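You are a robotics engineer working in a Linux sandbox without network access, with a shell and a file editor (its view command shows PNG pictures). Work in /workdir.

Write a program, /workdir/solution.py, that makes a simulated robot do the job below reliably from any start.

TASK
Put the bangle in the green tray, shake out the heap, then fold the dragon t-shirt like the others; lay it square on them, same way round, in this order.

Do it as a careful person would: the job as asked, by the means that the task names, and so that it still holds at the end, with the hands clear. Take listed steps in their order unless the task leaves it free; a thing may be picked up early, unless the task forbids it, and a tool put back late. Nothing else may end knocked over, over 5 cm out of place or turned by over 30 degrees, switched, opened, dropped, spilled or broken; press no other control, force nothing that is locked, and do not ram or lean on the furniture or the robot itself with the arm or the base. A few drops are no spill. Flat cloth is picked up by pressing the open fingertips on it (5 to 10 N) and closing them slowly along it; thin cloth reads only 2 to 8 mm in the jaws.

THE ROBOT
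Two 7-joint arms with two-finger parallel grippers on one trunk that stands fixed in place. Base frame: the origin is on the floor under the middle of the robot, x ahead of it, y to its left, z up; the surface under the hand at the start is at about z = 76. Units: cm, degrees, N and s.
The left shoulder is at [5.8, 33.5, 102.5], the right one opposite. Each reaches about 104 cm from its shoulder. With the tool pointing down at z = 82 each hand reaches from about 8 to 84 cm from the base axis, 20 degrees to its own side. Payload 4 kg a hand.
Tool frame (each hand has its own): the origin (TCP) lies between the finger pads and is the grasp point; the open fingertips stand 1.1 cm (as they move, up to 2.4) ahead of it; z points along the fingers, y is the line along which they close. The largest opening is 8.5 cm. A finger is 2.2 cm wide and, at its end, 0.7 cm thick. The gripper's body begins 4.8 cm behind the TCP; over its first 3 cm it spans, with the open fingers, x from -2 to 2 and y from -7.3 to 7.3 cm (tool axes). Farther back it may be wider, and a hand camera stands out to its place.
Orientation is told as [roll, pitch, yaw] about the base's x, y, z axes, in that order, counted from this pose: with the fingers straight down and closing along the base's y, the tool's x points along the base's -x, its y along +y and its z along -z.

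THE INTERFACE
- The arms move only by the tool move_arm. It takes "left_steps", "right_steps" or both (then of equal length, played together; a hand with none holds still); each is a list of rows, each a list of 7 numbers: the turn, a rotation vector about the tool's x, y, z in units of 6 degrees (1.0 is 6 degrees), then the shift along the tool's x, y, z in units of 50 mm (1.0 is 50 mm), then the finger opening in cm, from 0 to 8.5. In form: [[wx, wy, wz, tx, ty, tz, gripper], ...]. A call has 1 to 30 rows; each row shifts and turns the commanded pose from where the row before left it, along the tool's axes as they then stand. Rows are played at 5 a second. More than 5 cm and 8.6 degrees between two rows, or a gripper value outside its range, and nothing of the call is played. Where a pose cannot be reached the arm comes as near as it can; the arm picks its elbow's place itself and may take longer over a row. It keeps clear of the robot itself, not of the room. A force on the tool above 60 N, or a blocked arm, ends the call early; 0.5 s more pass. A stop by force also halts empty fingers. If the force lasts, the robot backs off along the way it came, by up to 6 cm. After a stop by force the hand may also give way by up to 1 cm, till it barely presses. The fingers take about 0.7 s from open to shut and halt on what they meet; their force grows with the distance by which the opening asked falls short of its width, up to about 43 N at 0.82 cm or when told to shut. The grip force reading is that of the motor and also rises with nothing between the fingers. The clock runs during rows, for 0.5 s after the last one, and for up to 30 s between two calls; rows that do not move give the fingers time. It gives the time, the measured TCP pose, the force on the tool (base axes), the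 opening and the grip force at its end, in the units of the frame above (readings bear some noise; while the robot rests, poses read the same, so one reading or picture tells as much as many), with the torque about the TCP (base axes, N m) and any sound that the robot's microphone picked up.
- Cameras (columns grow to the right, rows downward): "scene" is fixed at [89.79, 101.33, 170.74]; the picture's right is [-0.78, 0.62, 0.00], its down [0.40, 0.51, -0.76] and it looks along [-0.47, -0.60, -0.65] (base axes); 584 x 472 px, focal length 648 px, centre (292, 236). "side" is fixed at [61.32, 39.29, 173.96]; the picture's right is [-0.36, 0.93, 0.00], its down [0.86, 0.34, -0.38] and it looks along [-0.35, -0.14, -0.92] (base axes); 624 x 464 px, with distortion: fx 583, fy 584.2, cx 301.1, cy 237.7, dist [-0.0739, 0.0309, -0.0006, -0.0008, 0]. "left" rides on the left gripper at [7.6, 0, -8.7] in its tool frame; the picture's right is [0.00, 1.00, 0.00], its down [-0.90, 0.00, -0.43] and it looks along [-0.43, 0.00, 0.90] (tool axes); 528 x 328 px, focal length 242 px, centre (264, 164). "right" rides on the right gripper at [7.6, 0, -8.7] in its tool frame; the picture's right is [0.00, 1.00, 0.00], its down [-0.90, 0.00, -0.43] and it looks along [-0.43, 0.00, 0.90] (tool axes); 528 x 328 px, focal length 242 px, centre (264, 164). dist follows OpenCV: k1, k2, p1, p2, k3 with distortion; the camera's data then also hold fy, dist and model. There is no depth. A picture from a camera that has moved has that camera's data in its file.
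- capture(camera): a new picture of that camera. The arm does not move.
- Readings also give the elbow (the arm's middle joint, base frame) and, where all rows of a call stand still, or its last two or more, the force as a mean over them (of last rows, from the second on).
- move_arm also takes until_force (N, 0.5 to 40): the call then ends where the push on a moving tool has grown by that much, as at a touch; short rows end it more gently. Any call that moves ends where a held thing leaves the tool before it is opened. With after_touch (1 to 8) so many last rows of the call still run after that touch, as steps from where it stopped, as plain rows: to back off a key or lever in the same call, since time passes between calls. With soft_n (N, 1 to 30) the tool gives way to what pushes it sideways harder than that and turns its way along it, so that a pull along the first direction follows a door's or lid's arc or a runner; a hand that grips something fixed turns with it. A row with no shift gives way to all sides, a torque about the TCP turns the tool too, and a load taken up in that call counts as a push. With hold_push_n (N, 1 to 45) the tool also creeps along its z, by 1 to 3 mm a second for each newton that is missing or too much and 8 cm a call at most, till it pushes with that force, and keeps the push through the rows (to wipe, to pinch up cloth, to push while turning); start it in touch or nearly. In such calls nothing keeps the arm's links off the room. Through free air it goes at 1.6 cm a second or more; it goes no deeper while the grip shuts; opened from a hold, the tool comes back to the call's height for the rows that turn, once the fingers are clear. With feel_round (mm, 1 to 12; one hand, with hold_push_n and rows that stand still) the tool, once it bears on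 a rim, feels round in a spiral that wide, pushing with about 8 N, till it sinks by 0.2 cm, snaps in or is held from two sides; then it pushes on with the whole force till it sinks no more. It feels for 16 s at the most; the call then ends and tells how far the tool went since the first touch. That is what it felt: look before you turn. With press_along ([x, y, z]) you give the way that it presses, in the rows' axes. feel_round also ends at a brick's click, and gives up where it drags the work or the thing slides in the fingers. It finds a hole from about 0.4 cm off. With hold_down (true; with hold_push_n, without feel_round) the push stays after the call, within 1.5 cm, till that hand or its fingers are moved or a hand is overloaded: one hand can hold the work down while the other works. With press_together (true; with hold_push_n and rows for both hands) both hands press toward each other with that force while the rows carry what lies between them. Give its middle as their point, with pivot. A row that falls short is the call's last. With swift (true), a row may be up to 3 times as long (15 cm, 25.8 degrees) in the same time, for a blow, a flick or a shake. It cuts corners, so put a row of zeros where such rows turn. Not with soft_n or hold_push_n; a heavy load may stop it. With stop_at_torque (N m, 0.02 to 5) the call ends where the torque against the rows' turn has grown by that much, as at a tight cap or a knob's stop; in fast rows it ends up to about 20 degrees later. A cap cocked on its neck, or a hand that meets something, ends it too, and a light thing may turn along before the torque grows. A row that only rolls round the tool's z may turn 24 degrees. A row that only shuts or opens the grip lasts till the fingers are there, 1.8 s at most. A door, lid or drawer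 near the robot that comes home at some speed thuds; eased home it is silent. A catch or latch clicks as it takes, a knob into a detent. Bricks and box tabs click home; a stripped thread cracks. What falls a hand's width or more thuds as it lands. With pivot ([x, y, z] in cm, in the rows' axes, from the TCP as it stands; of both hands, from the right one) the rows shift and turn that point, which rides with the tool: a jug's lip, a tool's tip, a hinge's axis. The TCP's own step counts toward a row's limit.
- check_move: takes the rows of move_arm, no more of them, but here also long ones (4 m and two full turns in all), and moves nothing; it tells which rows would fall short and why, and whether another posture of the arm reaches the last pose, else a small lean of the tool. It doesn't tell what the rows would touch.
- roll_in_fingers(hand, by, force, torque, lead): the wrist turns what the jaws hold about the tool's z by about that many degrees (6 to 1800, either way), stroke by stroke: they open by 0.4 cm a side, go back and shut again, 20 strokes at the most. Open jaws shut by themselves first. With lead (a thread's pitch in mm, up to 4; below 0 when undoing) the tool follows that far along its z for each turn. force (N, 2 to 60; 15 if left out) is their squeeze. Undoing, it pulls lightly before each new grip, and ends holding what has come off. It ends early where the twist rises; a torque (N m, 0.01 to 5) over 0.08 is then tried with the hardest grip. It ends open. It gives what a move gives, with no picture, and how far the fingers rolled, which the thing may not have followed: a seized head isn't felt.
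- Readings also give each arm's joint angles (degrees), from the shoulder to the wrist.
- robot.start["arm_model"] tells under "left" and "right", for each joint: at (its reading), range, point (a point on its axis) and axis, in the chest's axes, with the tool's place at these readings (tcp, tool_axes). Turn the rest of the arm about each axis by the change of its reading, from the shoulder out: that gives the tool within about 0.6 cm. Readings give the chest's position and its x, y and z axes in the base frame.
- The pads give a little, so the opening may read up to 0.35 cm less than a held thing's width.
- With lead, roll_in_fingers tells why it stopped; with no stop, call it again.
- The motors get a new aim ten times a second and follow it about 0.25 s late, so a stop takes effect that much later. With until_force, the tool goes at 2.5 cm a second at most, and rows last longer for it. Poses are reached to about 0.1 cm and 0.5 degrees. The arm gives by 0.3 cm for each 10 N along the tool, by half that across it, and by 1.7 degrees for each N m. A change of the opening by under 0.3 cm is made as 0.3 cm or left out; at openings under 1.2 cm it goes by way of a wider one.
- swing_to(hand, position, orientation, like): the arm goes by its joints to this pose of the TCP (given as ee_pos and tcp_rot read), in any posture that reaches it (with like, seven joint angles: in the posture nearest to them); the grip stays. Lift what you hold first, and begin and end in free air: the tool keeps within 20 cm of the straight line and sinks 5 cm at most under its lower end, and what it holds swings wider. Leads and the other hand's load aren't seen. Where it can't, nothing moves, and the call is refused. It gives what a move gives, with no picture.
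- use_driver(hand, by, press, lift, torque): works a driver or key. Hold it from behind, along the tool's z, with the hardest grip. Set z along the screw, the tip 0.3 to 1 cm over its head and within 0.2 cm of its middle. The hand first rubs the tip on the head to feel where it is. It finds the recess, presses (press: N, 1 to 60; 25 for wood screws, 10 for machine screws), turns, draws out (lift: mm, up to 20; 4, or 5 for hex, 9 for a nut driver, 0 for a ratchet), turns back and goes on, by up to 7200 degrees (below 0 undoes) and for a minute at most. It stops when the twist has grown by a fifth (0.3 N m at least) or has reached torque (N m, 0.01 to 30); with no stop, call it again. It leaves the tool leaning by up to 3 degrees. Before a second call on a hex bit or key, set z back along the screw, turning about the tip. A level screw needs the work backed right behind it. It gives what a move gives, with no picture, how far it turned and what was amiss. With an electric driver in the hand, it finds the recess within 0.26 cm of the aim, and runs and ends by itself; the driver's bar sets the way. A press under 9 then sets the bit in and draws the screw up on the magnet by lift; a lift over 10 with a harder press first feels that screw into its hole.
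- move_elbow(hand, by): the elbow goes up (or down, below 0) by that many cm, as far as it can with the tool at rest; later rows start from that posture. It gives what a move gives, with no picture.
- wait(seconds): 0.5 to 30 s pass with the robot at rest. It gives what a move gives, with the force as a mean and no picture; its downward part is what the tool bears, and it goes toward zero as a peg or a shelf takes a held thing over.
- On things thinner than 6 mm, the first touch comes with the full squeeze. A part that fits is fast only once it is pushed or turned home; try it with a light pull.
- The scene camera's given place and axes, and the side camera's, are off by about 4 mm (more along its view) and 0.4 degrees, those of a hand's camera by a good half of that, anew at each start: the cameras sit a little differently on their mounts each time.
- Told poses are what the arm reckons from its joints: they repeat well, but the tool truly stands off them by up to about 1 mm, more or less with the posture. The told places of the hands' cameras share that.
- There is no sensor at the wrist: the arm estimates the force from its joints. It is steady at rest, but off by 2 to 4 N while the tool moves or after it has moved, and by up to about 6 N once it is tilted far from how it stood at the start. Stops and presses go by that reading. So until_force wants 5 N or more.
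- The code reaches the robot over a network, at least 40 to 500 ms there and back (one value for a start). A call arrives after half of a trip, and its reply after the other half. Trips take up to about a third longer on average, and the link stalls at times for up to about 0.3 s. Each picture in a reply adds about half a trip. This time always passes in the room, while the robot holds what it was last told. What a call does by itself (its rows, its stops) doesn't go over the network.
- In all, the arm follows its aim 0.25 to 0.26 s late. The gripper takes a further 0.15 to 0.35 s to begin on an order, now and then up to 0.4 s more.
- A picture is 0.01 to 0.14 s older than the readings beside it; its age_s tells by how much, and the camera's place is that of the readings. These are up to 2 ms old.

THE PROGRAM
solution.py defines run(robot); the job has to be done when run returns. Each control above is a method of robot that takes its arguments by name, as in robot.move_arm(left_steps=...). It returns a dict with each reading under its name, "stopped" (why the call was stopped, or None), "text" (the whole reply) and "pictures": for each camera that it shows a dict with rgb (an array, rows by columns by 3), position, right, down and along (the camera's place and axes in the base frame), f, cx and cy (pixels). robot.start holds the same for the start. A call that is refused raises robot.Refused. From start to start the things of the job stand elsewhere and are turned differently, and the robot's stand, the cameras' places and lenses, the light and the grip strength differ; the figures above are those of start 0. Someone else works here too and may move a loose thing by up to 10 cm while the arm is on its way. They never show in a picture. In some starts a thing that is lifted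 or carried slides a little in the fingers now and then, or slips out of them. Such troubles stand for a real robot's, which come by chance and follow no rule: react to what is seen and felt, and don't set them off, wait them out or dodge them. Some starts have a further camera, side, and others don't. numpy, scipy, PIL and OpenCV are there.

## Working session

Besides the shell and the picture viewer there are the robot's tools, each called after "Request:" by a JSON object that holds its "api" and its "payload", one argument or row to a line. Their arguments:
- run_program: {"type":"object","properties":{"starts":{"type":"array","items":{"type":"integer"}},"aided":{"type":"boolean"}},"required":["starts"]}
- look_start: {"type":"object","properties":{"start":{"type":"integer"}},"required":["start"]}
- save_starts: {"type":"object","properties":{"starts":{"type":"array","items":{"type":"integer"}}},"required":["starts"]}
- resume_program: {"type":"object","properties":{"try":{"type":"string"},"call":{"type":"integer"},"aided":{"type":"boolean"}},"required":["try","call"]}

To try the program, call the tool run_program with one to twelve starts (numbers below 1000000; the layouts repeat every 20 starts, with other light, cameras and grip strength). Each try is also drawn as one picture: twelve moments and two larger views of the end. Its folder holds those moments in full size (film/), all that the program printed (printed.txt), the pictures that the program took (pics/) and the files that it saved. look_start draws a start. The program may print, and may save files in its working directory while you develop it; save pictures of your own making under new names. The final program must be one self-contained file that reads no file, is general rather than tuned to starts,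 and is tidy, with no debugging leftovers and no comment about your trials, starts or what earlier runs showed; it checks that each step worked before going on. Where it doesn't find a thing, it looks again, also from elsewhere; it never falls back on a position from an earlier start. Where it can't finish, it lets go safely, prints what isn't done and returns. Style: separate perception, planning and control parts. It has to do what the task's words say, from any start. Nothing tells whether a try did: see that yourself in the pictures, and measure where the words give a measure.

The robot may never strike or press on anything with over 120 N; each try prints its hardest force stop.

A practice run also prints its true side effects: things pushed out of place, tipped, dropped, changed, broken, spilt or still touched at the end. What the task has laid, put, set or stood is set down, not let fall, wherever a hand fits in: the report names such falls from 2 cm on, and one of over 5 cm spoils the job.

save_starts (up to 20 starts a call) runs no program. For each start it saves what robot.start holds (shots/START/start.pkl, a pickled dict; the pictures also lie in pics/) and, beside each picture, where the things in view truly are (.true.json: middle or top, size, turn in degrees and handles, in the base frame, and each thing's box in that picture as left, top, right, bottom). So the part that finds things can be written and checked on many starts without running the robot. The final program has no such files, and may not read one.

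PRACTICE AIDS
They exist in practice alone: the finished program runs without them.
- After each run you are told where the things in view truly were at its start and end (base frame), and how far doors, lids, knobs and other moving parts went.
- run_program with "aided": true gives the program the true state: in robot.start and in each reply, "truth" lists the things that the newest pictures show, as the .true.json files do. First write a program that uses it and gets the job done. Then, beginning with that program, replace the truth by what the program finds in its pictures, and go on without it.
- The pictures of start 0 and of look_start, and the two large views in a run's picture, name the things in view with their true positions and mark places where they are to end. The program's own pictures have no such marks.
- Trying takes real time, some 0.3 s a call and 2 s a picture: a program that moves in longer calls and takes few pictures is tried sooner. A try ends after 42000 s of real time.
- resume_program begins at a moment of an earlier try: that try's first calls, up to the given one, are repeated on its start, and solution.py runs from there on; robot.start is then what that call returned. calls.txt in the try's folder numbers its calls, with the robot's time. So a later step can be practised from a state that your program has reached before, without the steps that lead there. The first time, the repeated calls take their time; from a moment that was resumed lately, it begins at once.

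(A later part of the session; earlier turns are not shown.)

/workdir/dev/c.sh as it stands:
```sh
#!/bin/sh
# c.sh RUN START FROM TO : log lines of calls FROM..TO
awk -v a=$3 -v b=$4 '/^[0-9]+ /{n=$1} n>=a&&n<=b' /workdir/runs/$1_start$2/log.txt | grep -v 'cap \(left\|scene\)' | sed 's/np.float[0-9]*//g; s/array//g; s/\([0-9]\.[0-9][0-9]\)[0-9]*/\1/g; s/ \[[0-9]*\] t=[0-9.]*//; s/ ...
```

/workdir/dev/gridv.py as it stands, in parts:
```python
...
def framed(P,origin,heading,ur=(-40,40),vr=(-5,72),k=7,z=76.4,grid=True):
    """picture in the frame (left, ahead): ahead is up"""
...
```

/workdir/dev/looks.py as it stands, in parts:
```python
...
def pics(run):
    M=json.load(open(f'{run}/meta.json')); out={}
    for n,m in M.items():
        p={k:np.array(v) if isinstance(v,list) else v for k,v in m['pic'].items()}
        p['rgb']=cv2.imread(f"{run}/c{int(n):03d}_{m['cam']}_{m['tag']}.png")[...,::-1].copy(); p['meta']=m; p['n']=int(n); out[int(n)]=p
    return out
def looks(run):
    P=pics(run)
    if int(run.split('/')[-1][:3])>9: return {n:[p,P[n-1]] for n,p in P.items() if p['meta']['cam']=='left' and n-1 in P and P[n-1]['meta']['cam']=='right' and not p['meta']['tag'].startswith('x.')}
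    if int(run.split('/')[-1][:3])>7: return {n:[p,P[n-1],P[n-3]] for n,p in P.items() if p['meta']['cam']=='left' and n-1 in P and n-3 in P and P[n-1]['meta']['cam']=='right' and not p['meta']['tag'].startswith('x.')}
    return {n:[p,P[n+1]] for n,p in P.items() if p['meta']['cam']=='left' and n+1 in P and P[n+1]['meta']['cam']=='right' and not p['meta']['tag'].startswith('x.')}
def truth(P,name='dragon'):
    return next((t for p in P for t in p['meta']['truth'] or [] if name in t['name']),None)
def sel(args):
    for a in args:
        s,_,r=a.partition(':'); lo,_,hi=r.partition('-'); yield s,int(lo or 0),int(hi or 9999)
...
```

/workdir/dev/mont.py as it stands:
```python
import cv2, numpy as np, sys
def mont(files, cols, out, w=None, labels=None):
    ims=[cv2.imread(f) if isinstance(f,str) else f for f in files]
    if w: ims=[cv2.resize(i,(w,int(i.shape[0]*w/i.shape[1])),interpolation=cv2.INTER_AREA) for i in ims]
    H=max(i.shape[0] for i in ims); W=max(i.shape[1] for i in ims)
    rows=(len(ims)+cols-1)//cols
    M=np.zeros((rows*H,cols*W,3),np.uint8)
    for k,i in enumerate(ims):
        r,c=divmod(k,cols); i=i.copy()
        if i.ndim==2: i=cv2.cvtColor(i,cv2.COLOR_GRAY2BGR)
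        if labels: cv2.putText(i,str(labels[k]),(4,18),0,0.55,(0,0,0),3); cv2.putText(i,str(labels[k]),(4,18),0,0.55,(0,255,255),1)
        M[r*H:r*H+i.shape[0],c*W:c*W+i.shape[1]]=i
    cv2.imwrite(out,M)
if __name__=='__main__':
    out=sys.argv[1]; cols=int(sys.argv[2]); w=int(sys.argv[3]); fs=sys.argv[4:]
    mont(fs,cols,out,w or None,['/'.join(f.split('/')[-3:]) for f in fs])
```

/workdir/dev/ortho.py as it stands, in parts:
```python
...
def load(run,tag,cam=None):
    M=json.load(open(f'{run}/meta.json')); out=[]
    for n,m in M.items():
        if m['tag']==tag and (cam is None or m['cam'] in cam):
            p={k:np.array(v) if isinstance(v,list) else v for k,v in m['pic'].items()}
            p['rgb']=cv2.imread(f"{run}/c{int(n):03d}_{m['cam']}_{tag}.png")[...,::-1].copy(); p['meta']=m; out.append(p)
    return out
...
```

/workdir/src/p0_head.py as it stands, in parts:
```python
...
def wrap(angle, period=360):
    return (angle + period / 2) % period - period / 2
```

```bash
cd /workdir/dev && cat view.py && cat > seq.py <<'EOF'
"""seq.py RUN COLS start:from-to ... : looks cropped round the shirt, +y up, robot at the left"""
from gridv import *
ims=[];lab=[]
K=int(os.environ.get('K',5)); H=int(os.environ.get('H',40))
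for s,lo,hi in sel(sys.argv[3:]):
    for n,P in looks(f'/workdir/runs/{sys.argv[1]}_start{s}').items():
        if lo<=n<=hi and truth(P):
            t=truth(P); o=np.round(np.array(t['centre'][:2])/10)*10 if os.environ.get('R') else t['centre'][:2]
            im,to=framed(P,o,90,(-H,H),(-H,H),K,grid=bool(os.environ.get('G')))
            for c,col in zip(t['own_corners']+[t['neck']],((255,0,0),(0,0,255),(0,140,255),(255,200,0),(255,0,255))): cv2.circle(im,tuple(map(int,to((o[0]-c[0],c[1]-o[1])))),3,col,-1)
            ims.append(im); lab.append(f'{s}:{n} ({o[0]:.0f},{o[1]:.0f})')
mont(ims,int(sys.argv[2]),'/workdir/tmp/m.png',ims[0].shape[1],lab)
EOF
sed -i '1a import os' seq.py; python3 seq.py 011 4 0:78-134 8:79-135 6:117-173
```

```text
import sys,json,cv2,numpy as np,time
sys.path.insert(0,'/workdir/dev'); from mont import mont; from ortho import load
def src(*parts):
    import types,glob
    m=types.ModuleType('S'); sys.modules['S']=m
    exec(compile(''.join(open(f).read() for f in sorted(glob.glob('/workdir/src/p*.py'))),'S','exec'),m.__dict__); return m
S=src()
def rgbmap(pics,z=76.3):
    V=[S.TopView(p,z) for p in pics]; W=[v.seen/(400+S.norm(S.GRID-v.camera[:2])**2)**4 for v in V]
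    return np.ascontiguousarray((sum(w[...,None]*(np.exp(v.colour)-8) for v,w in zip(V,W))/(sum(W)[...,None]+1e-30)).clip(0,255).astype(np.uint8)[...,::-1])
def outline(im,m,c): cv2.drawContours(im,cv2.findContours(m.astype(np.uint8),cv2.RETR_LIST,cv2.CHAIN_APPROX_NONE)[0],-1,c,1)
def poly(im,P,c): cv2.polylines(im,[S.cells(P)],True,c,1)
def dot(im,p,c,r=2): cv2.circle(im,tuple(map(int,S.cells(p))),r,c,-1)
def up(im): return np.ascontiguousarray(im[::-1,::-1])
```

View /workdir/tmp/m.png

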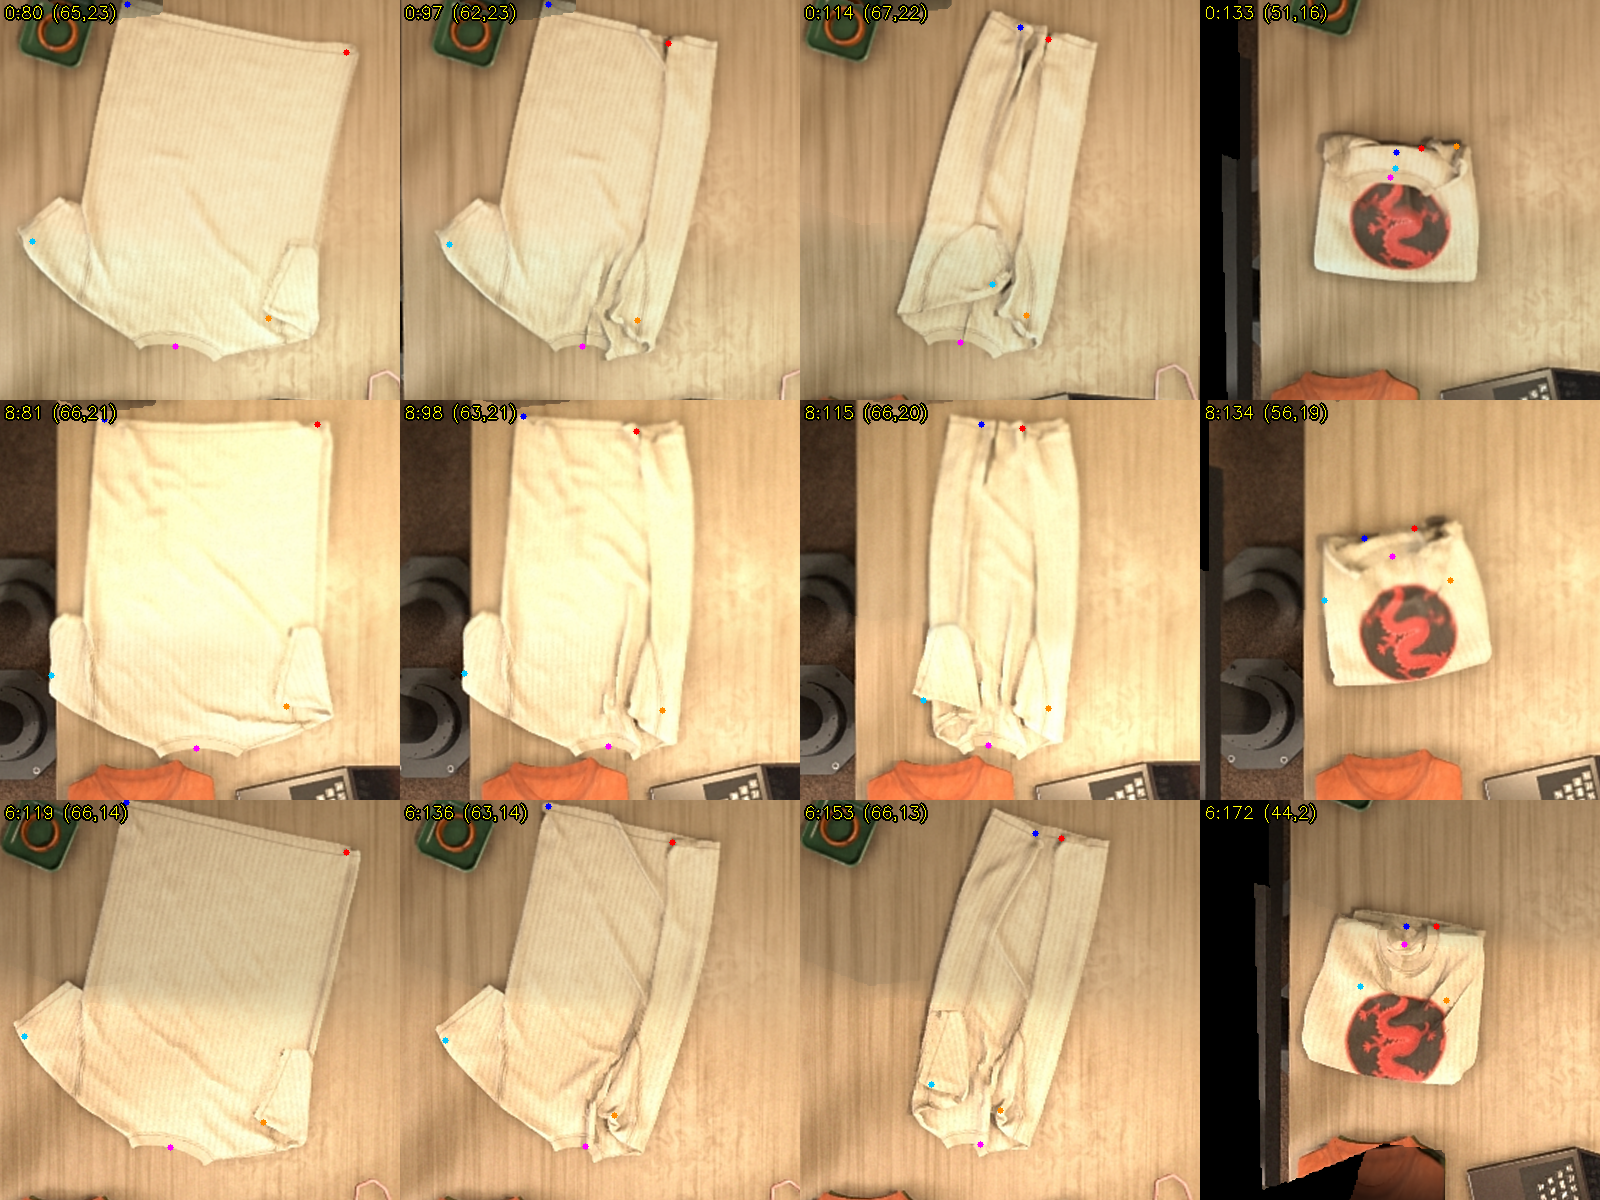

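```bash
cd /workdir/dev && python3 seq.py 011 4 1:139-195 5:139-195 19:116-172 14:131-150 18:125-144; for s in 0 8 6 1 5 19 14 18; do echo "== $s"; grep -E '> (flaws|far_crease|near_crease)' ../runs/011_start$s/log.txt | cut -c1-140 | sed 's/  > //' | tr -d "'" | tr '\n' ';'; echo; done
```

```text
== 0
far_crease [[ 85.3 55.5] [ 74. -10.5]];far_crease [[ 85.3 55.5] [ 74. -10.5]];near_crease [[60.9 54.1] [47.4 1.8]];flaws {length: -0.4, width: 1.2, collar: 0.7, neck: -2.5, edges: 2.3};flaws {length: -7.9, width: 4.3, collar: 0.4, neck: 0.3, edges: 1.3};flaws {length: -2.8, width: 4.2, collar: 0.6, neck: 3.5, edges: 1.7};
== 8
far_crease [[ 81.4 56.5] [ 80.3 -10.3]];far_crease [[ 81.4 56.5] [ 80.3 -10.3]];near_crease [[56.4 51. ] [51.8 -2.9]];flaws {length: 0.1, width: 2.6, collar: 1.0, neck: 5.0, edges: 1.9};flaws {length: -6.3, width: 4.4, collar: 0.6, neck: -5.0, edges: 1.1};flaws {length: -2.8, width: 5.7, collar: 0.5, neck: 0.8, edges: 4.0};
== 6
far_crease [[ 87.9 46.4] [ 74.3 -19.9]];far_crease [[ 87.9 46.4] [ 74.3 -19.9]];near_crease [[63.5 45.8] [48. -6.1]];flaws {length: -0.2, width: -0.1, collar: 0.7, neck: 6.0, edges: 0.8};flaws {length: -3.1, width: 7.2, collar: 1.2, neck: -2.0, edges: 1.8};flaws {length: -1.7, width: 6.3, collar: 0.7, neck: -5.5, edges: 12.1};
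== 1
far_crease [[ 88.2 46.1] [ 75.1 -19.6]];far_crease [[ 88.2 46.1] [ 75.1 -19.6]];near_crease [[65.8 45.3] [49.4 -6.3]];flaws {length: 0.3, width: -0.4, collar: 1.0, neck: 4.0, edges: 1.0};flaws {length: -2.8, width: 5.3, collar: 0.6, neck: -1.3, edges: 0.9};
== 5
far_crease [[ 89.3 50.1] [ 78.5 -15.7]];far_crease [[ 89.3 50.1] [ 78.5 -15.7]];near_crease [[65.1 48.3] [52.6 -4.3]];flaws {length: -0.9, width: 0.9, collar: 1.2, neck: -5.8, edges: 1.5};flaws {length: -4.2, width: 2.1, collar: 0.6, neck: -3.5, edges: 1.1};flaws {length: -3.3, width: 3.1, collar: 0.5, neck: -0.2, edges: 13.8};
== 19
far_crease [[87.5 57.9] [77.6 -8.4]];far_crease [[87.5 57.9] [77.6 -8.4]];near_crease [[61.3 57. ] [50.5 4.1]];flaws {length: -1.0, width: 2.1, collar: 0.6, neck: -0.0, edges: 1.2};flaws {length: -6.1, width: 5.6, collar: 0.9, neck: 3.0, edges: 1.8};flaws {length: -1.0, width: 6.3, collar: 1.4, neck: -5.0, edges: 1.5};
== 14
far_crease [[ 78.3 48.2] [ 82.2 -18.9]];far_crease [[ 78.3 48.2] [ 82.2 -18.9]];near_crease None;
== 18
far_crease [[ 75.5 37.4] [ 86.6 -28.9]];far_crease [[ 75.5 37.4] [ 86.6 -28.9]];near_crease None;
```

View /workdir/tmp/m.png

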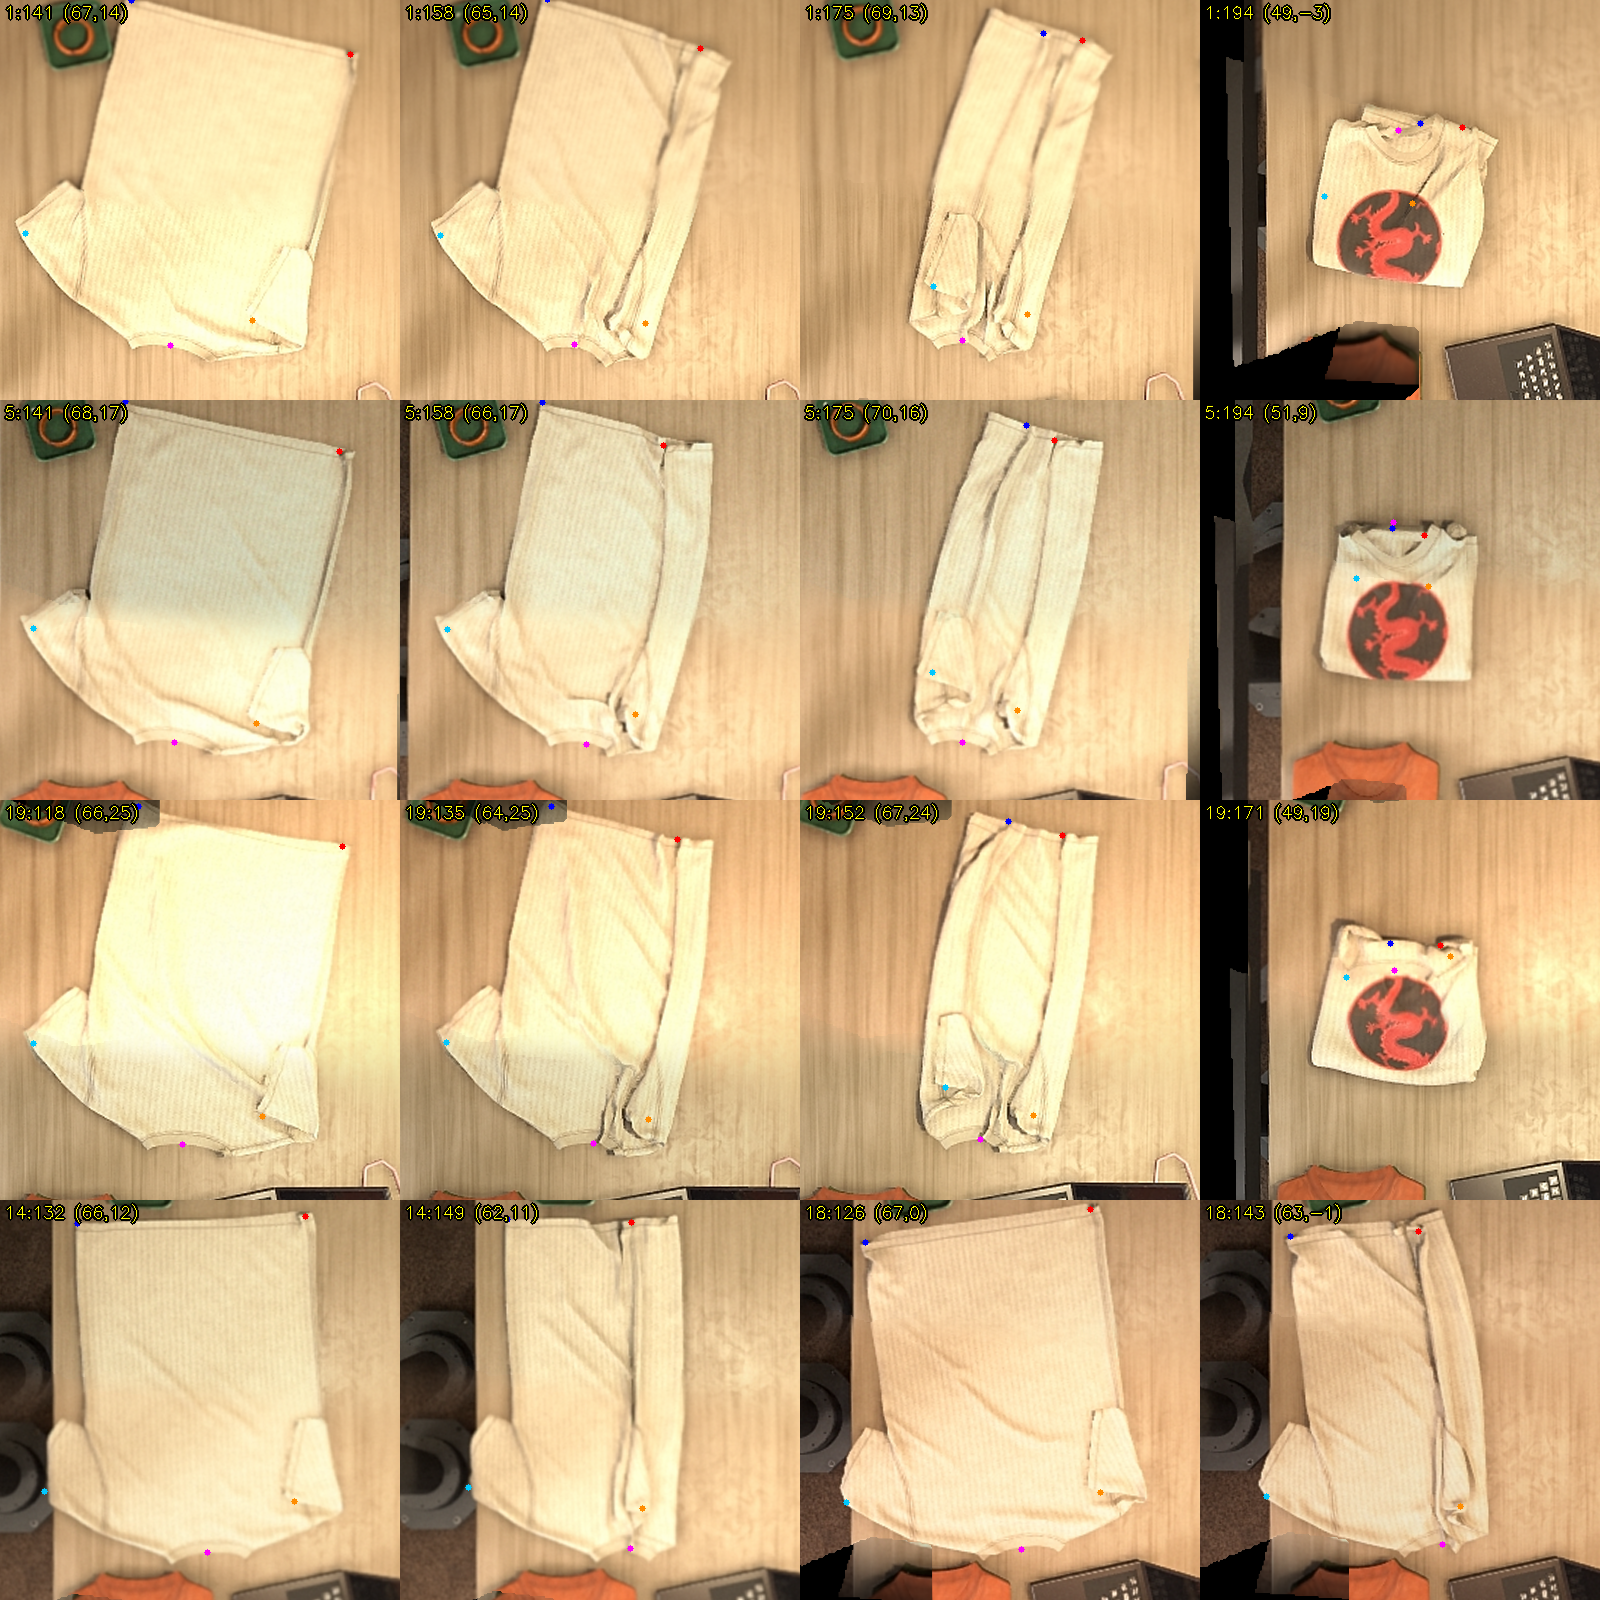

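```bash
cd /workdir/dev && W=200 ./c.sh 011 6 120 172 | grep -v cap | cut -c1-170; ls ../runs/011_start6/c1[2-7]* | sed 's/.*\///' | cut -c1-12 | tr '\n' ' '; R=../runs/011_start6; python3 mont.py ../tmp/m.png 3 560 $R/c124* $R/c125* $R/c126* $R/c128* $R/c129* $R/c130* $R/c141* $R/c142* $R/c143* $R/c145* $R/c146* $R/c147*
```

```text
120 +5.5 fold_sides.fold_side.pinch 9 l[95.6,41.6,84.3] F[-4,0,-3] g4.52 r[86.5,-12.0,86.0] F[1,-2,3] g4.52 
121 +2.3 fold_sides.fold_side.pinch 4 l[95.7,41.4,78.9] F[-2,0,1] g4.52 r[86.0,-11.9,78.6] F[-2,-3,11] g4.65 
122 +4.3 fold_sides.fold_side.pinch 5 l[95.6,41.3,78.6] F[-3,0,3] g0.23 r[86.4,-11.8,78.9] F[-1,-1,13] g0.33 
123 +2.3 fold_sides.fold_side 7 l[80.4,44.6,78.9] F[-3,1,2] g0.23 r[69.5,-9.1,79.1] F[2,-2,15] g0.33 
127 +5.7 fold_sides.fold_side.release 7 l[76.6,45.4,84.7] F[-1,0,-2] g3.56 r[65.1,-8.1,84.0] F[0,-2,0] g3.43 
131 +3.7 fold_sides.fold_side 6 l[57.0,36.0,136.7] F[0,0,-1] g8.51 r[52.9,-7.0,133.7] F[1,0,-1] g8.51 
  > near_crease [[63.5 45.8] [48. -6.1]]
137 +4.9 fold_sides.fold_side.pinch 8 l[53.1,52.0,85.5] F[-2,1,2] g4.52 r[37.3,0.1,85.4] F[0,-1,1] g4.52 
138 +1.6 fold_sides.fold_side.pinch 4 l[53.0,52.4,78.3] F[-1,0,7] g4.55 r[37.4,0.4,78.4] F[-1,-2,7] g4.55 
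139 +7.9 fold_sides.fold_side.pinch 5 l[53.3,52.4,78.6] F[2,0,11] g0.33 r[37.6,0.5,78.6] F[1,-2,14] g0.4 
140 +2.6 fold_sides.fold_side 8 l[71.7,46.8,79.0] F[-1,-1,1] g0.33 r[56.5,-5.5,78.9] F[0,2,5] g0.36 
144 +4.6 fold_sides.fold_side.release 7 l[75.4,45.6,84.7] F[-2,-1,-1] g3.53 r[60.2,-6.7,84.7] F[0,1,-2] g3.46 
148 +3.2 fold_sides.fold_side 6 l[56.8,36.0,136.9] F[0,1,-1] g8.51 r[52.5,-7.2,133.9] F[-1,-1,0] g8.51 
  > box_round Stack(middle=([67.5,15.8]),heading=-105.09,length=66.53,width=27.99)
  > flaws {'length': -0.2,'width': -0.1,'collar': 0.7,'neck': 6.0,'edges': 0.8}
  > best_frame Shirt(hem=([ 43.,-17.]),heading=84
154 +4.6 fold_across.pinch 9 l[50.5,-9.5,85.8] F[-2,-1,2] g4.52 r[71.3,-15.0,85.7] F[-1,0,0] g4.52 
155 +1.5 fold_across.pinch 4 l[50.7,-8.7,78.6] F[-2,2,8] g4.55 r[70.9,-14.8,78.6] F[-2,-2,10] g4.55 
156 +7.6 fold_across.pinch 5 l[50.6,-8.9,78.9] F[0,2,9] g0.43 r[71.1,-14.8,78.8] F[-2,1,11] g0.49 
157 +7.6 fold_across.carry 30 l[34.8,10.2,85.4] F[-1,-1,0] g0.43 r[56.0,7.5,85.1] F[0,0,-2] g0.4 
161 +2.1 fold_across.carry 2 l[35.6,15.0,79.7] F[-2,-1,2] g0.43 r[56.8,12.8,79.8] F[-1,-1,1] g0.4 
165 +4.3 fold_across.release 7 l[32.6,19.0,85.6] F[-1,0,1] g3.53 r[60.5,15.7,85.7] F[0,0,0] g3.53 
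169 +2.6 fold_across.uncross 4 l[39.9,33.9,100.4] F[-1,0,0] g3.53 r[60.6,-5.1,108.2] F[0,-1,1] g3.53 
170 +2.9 fold_across 5 l[56.8,35.9,136.8] F[-3,-1,1] g8.51 r[52.7,-7.0,133.7] F[-1,-2,0] g8.48 
  > box_round Stack(middle=([43.8,2.3]),heading=79.73,length=32.76,width=35.24)
  > flaws {'length': -3.1,'width': 7.2,'collar': 1.2,'neck': -2.0,'edges': 1.8}
c124_scene_x c125_left_x. c126_right_x c128_scene_x c129_left_x. c130_right_x c132_scene_x c133_left_x. c134_right_x c135_right_f c136_left_fo c141_scene_x c142_left_x. c143_right_x c145_scene_x c146_left_x. c147_right_x c149_scene_x c150_left_x. c151_right_x c152_right_f c153_left_fo c158_scene_x c159_left_x. c160_right_x c162_scene_x c163_left_x. c164_right_x c166_scene_x c167_left_x. c168_right_x c171_right_f c172_left_fo c174_right_l 
```

View /workdir/tmp/m.png

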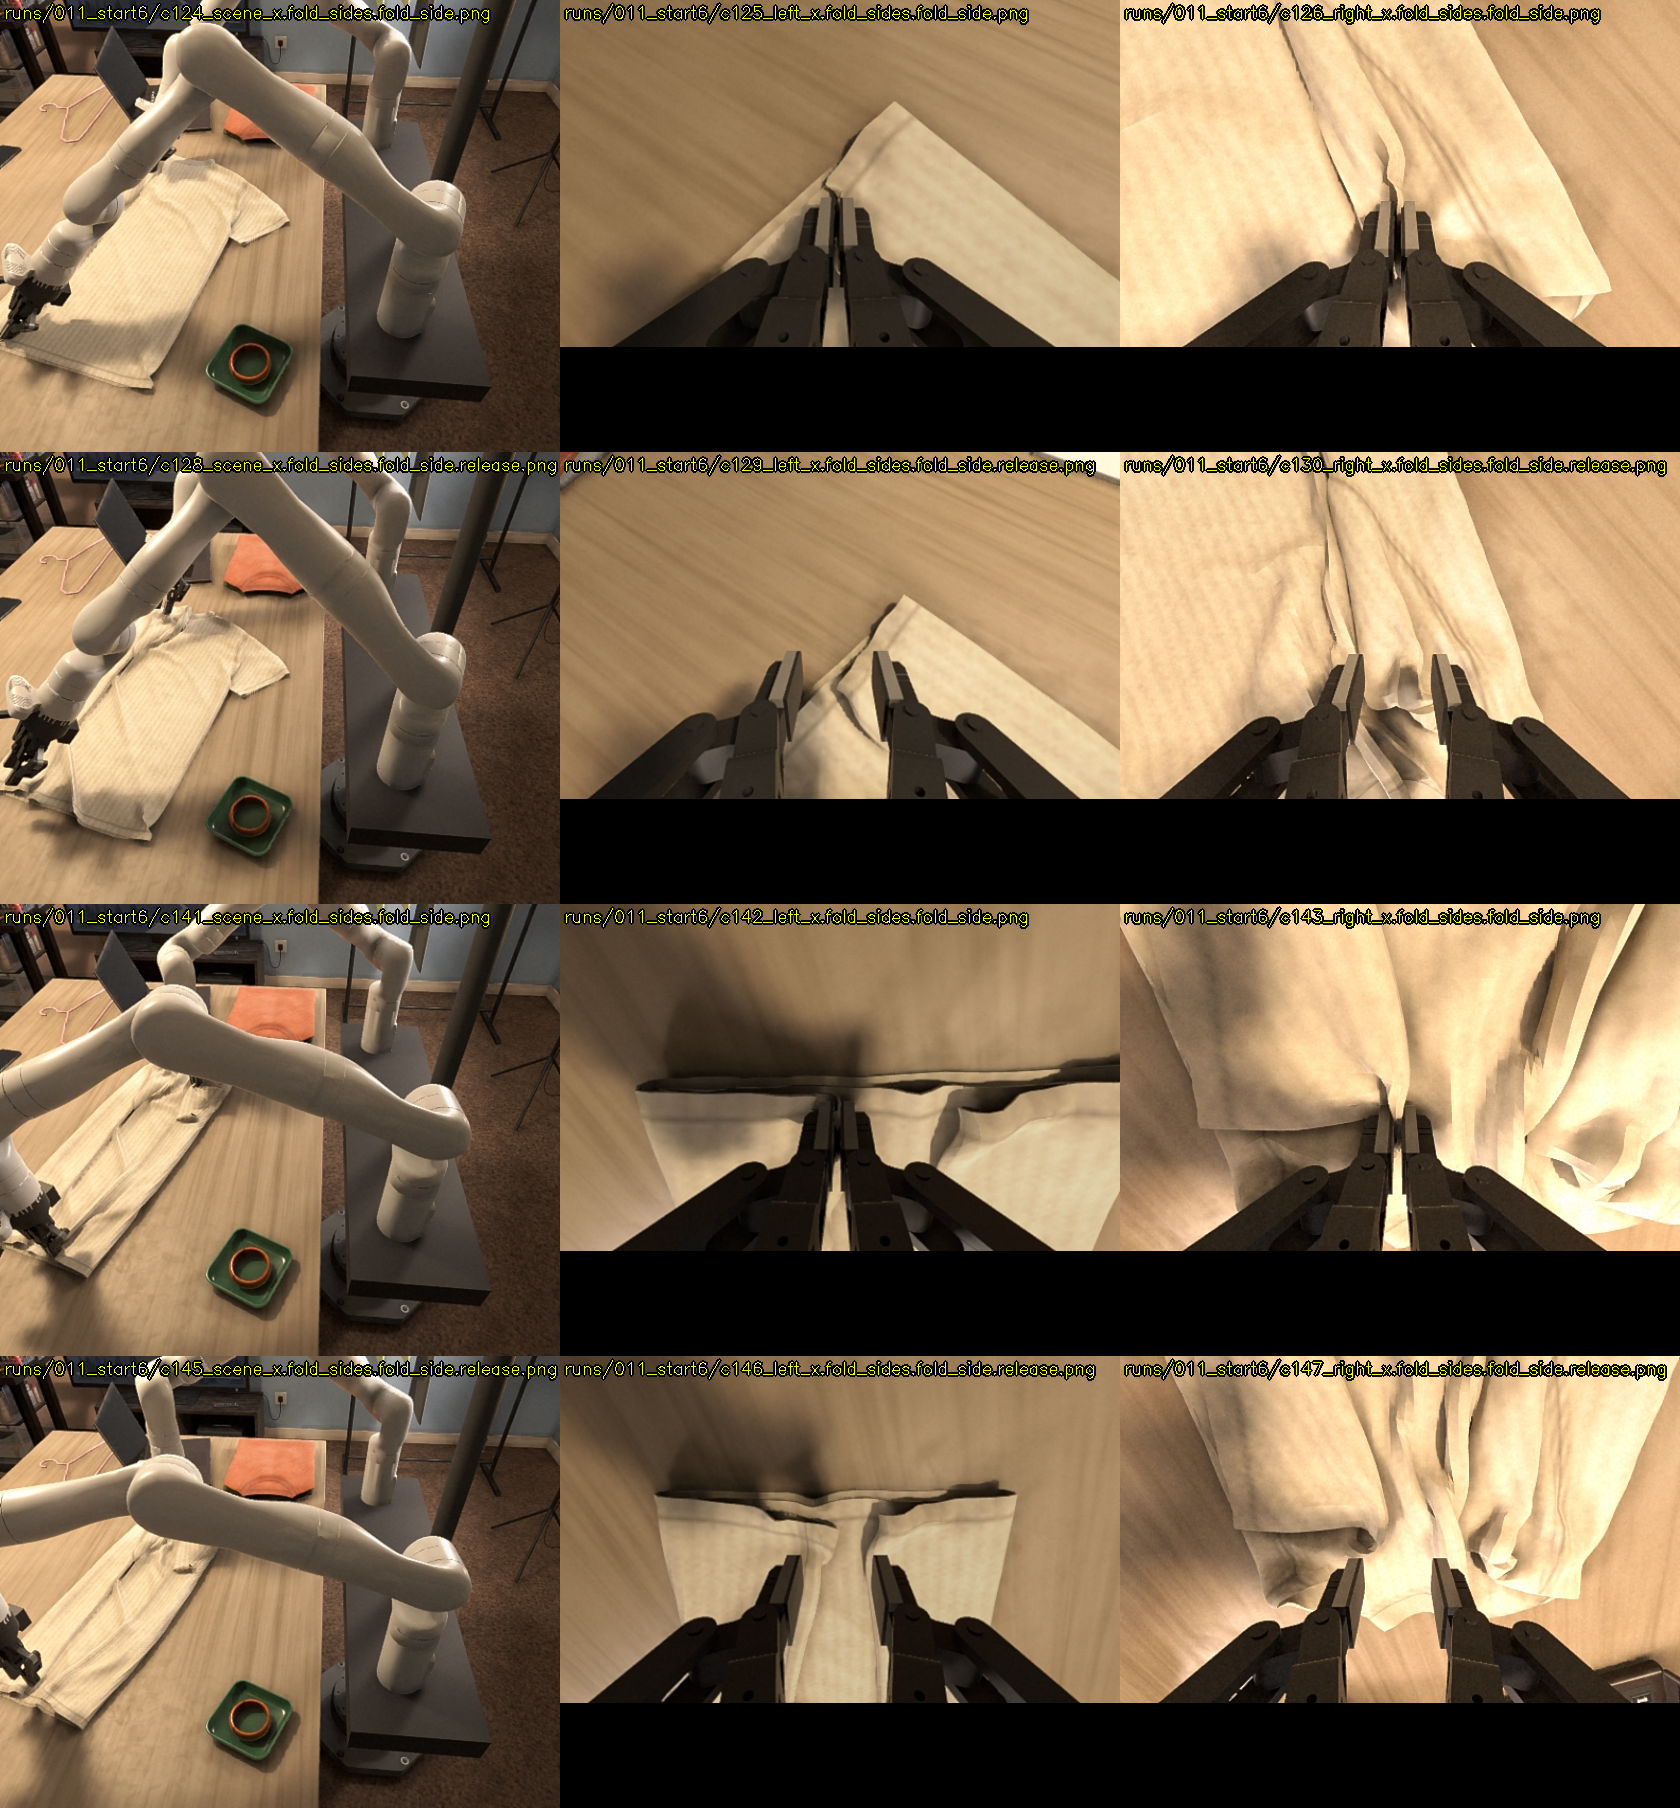

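```bash
cd /workdir/dev && cat mont.py && R=../runs/011_start; f() { ls $R$1/c*_$2_x.$3.png | tail -1; }; L=""; for s in 5 1 0; do L="$L $(f $s left fold_across.carry) $(f $s right fold_across.carry) $(f $s left fold_across.release) $(f $s right fold_across.release)"; done; python3 mont.py ../tmp/m.png 4 440 $L
```

```text
import cv2, numpy as np, sys
def mont(files, cols, out, w=None, labels=None):
    ims=[cv2.imread(f) if isinstance(f,str) else f for f in files]
    if w: ims=[cv2.resize(i,(w,int(i.shape[0]*w/i.shape[1])),interpolation=cv2.INTER_AREA) for i in ims]
    H=max(i.shape[0] for i in ims); W=max(i.shape[1] for i in ims)
    rows=(len(ims)+cols-1)//cols
    M=np.zeros((rows*H,cols*W,3),np.uint8)
    for k,i in enumerate(ims):
        r,c=divmod(k,cols); i=i.copy()
        if i.ndim==2: i=cv2.cvtColor(i,cv2.COLOR_GRAY2BGR)
        if labels: cv2.putText(i,str(labels[k]),(4,18),0,0.55,(0,0,0),3); cv2.putText(i,str(labels[k]),(4,18),0,0.55,(0,255,255),1)
        M[r*H:r*H+i.shape[0],c*W:c*W+i.shape[1]]=i
    cv2.imwrite(out,M)
if __name__=='__main__':
    out=sys.argv[1]; cols=int(sys.argv[2]); w=int(sys.argv[3]); fs=sys.argv[4:]
    mont(fs,cols,out,w or None,['/'.join(f.split('/')[-3:]) for f in fs])
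```

View /workdir/tmp/m.png

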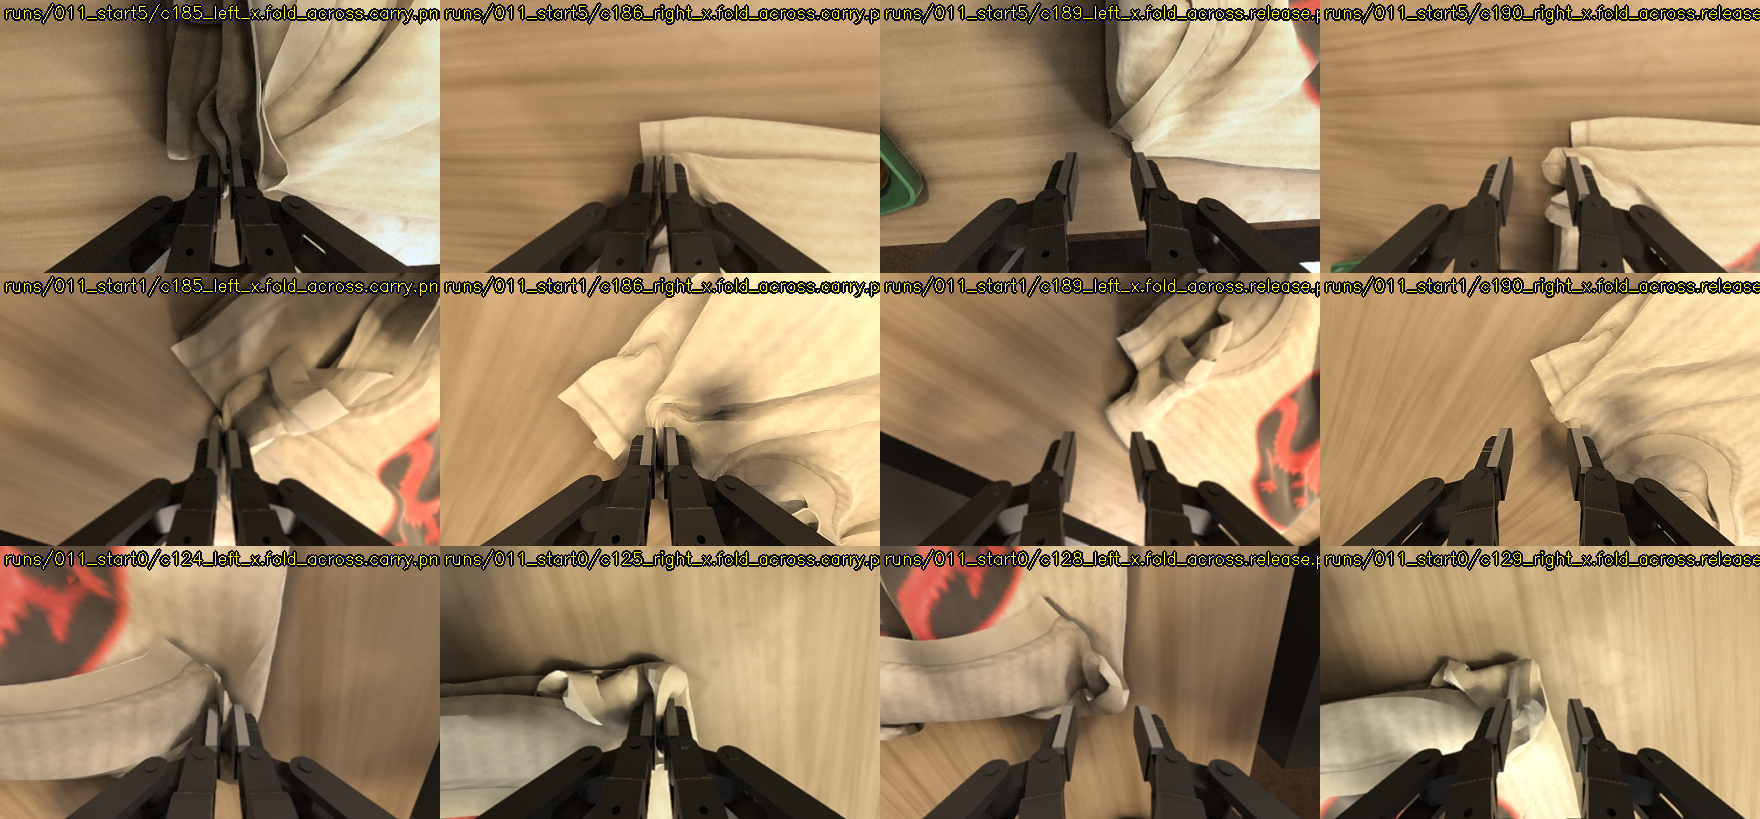

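```bash
cd /workdir/dev && cat > pilev.py <<'EOF'
"""pilev.py RUN COLS starts : pile looks with the truth box"""
from gridv import *
ims=[];lab=[]
for s,lo,hi in sel(sys.argv[3:]):
    A=pics(f'/workdir/runs/{sys.argv[1]}_start{s}'); t=truth(list(A.values()),'folded orange')
    for n,p in A.items():
        if lo<=n<=hi and p['meta']['cam']=='right' and not p['meta']['tag'].startswith('x.') and p['position'][1]<-20 and p['position'][2]>120 and (lo or 'measure' not in p['meta']['tag']):
            im,to=framed([p],t['centre'][:2],90+S.wrap(t['yaw'],90),(-22,22),(-25,32),9,80.5,False)
            cv2.polylines(im,[to(np.array([(1,1),(1,-1),(-1,-1),(-1,1)])*[14.3,18.6])],True,(255,0,0),1); ims.append(im); lab.append(f'{s}:{n}')
mont(ims,int(sys.argv[2]),'/workdir/tmp/m.png',None,lab)
EOF
python3 pilev.py 011 3 5:195 0 8 6 19; python3 - <<'EOF'
import json
M=json.load(open('/workdir/runs/011_start5/meta.json')); 
for t in list(M.values())[-1]['truth']: print(t)
EOF
W=150 ./c.sh 011 5 195 226 | grep -v cap | cut -c1-200
```

```text
{'name': 'bangle', 'centre': [39.5, 51.6, 77.6], 'size': [7.4, 7.4, 2.2], 'yaw': -67.0, 'tilt': 0, 'foot_top_z': [76.5, 78.7]}
{'name': 'bangle tray', 'top': [39.9, 52.0, 76.5], 'size': [10.7, 10.7], 'yaw': -75.0}
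{'name': 'dragon t-shirt', 'centre': [44.4, -36.9, 81.3], 'corners': [[58.5, -52.3, 81.8], [58.0, -21.7, 80.4], [33.1, -21.1, 80.2], [30.3, -52.2, 82.2]], 'top_z': 84.9, 'own_corners': [[41.2, -22.7, 81.1], [48.8, -23.1, 80.8], [50.1, -34.2, 82.9], [34.8, -33.2, 81.7]], 'lies_open': 0.28, 'neck': [41.7, -20.3, 80.2]}
{'name': 'folded orange t-shirt', 'centre': [44.4, -37.2, 78.9], 'size': [28.6, 37.2, 2.0], 'yaw': -1.0, 'tilt': 0, 'foot_top_z': [78.0, 79.9]}
195 +4.5 lay_on_pile.measure_pile 6 l[56.6,36.0,136.9] F[0,-1,0] g8.51 r[43.9,-40.6,123.0] F[0,0,-1] g8.51 
  > box_round Stack(middle=([ 44.3,-37.5]),heading=90.03,length=34.67,width=27.67)
  > find_pile Stack(middle=([ 44.3,-37.5]),heading=90.03,length=35.87,width=28.07)
197 +6.5 lay_on_pile.pinch 9 l[37.9,-3.4,85.5] F[-2,1,1] g4.52 r[62.4,-5.4,85.4] F[1,0,0] g4.52  the left wrist leant on something,up to 9 N
198 +1.4 lay_on_pile.pinch 4 l[37.7,-3.3,79.0] F[0,1,7] g4.56 r[62.3,-5.3,79.0] F[-1,0,6] g4.56 
199 +2.7 lay_on_pile.pinch 5 l[38.0,-3.3,79.2] F[4,1,12] g0.87 r[62.4,-5.2,79.2] F[-2,-1,11] g0.76 
200 +2.1 lay_on_pile.carry 20 l[36.2,-5.7,83.1] F[0,1,-1] g0.65 r[60.5,-8.8,83.8] F[0,0,-2] g0.68  left hand out of reach,approached as far as the arm
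204 +1.5 lay_on_pile.carry 17 l[35.4,-8.0,84.7] F[-1,0,0] g0.65 r[59.7,-10.7,85.7] F[0,0,0] g0.68  left hand out of reach,approached as far as the arm
208 +1.5 lay_on_pile.carry 16 l[34.2,-10.8,86.4] F[0,0,0] g0.65 r[58.6,-12.7,86.9] F[-2,1,-1] g0.68  left hand out of reach,approached as far as the a
212 +1.6 lay_on_pile.carry 15 l[33.7,-11.8,87.0] F[0,1,1] g0.61 r[57.8,-14.5,88.1] F[-1,1,-1] g0.68  left hand out of reach,approached as far as the a
216 +6.4 lay_on_pile.carry 14 l[31.5,-48.8,83.3] F[1,4,3] g0.65 r[56.8,-50.5,83.7] F[-1,1,1] g0.72 
220 +4.1 lay_on_pile.release 3 l[31.4,-48.7,89.0] F[-1,0,1] g3.55 r[56.9,-50.5,89.5] F[0,0,-1] g3.48 
224 +4.6 lay_on_pile.uncross 7 l[40.3,14.9,100.3] F[-2,-1,1] g3.55 r[58.0,-50.4,108.4] F[-1,1,-1] g3.48 
225 +2.2 lay_on_pile 6 l[56.6,35.9,136.8] F[-1,0,0] g8.51 r[43.9,-40.5,122.9] F[1,-1,0] g8.51 
  > box_round Stack(middle=([ 43.8,-36.4]),heading=90.58,length=32.57,width=31.15)
  > flaws {'length': -3.3,'width': 3.1,'collar': 0.5,'neck': -0.2,'edges': 13.8}
```

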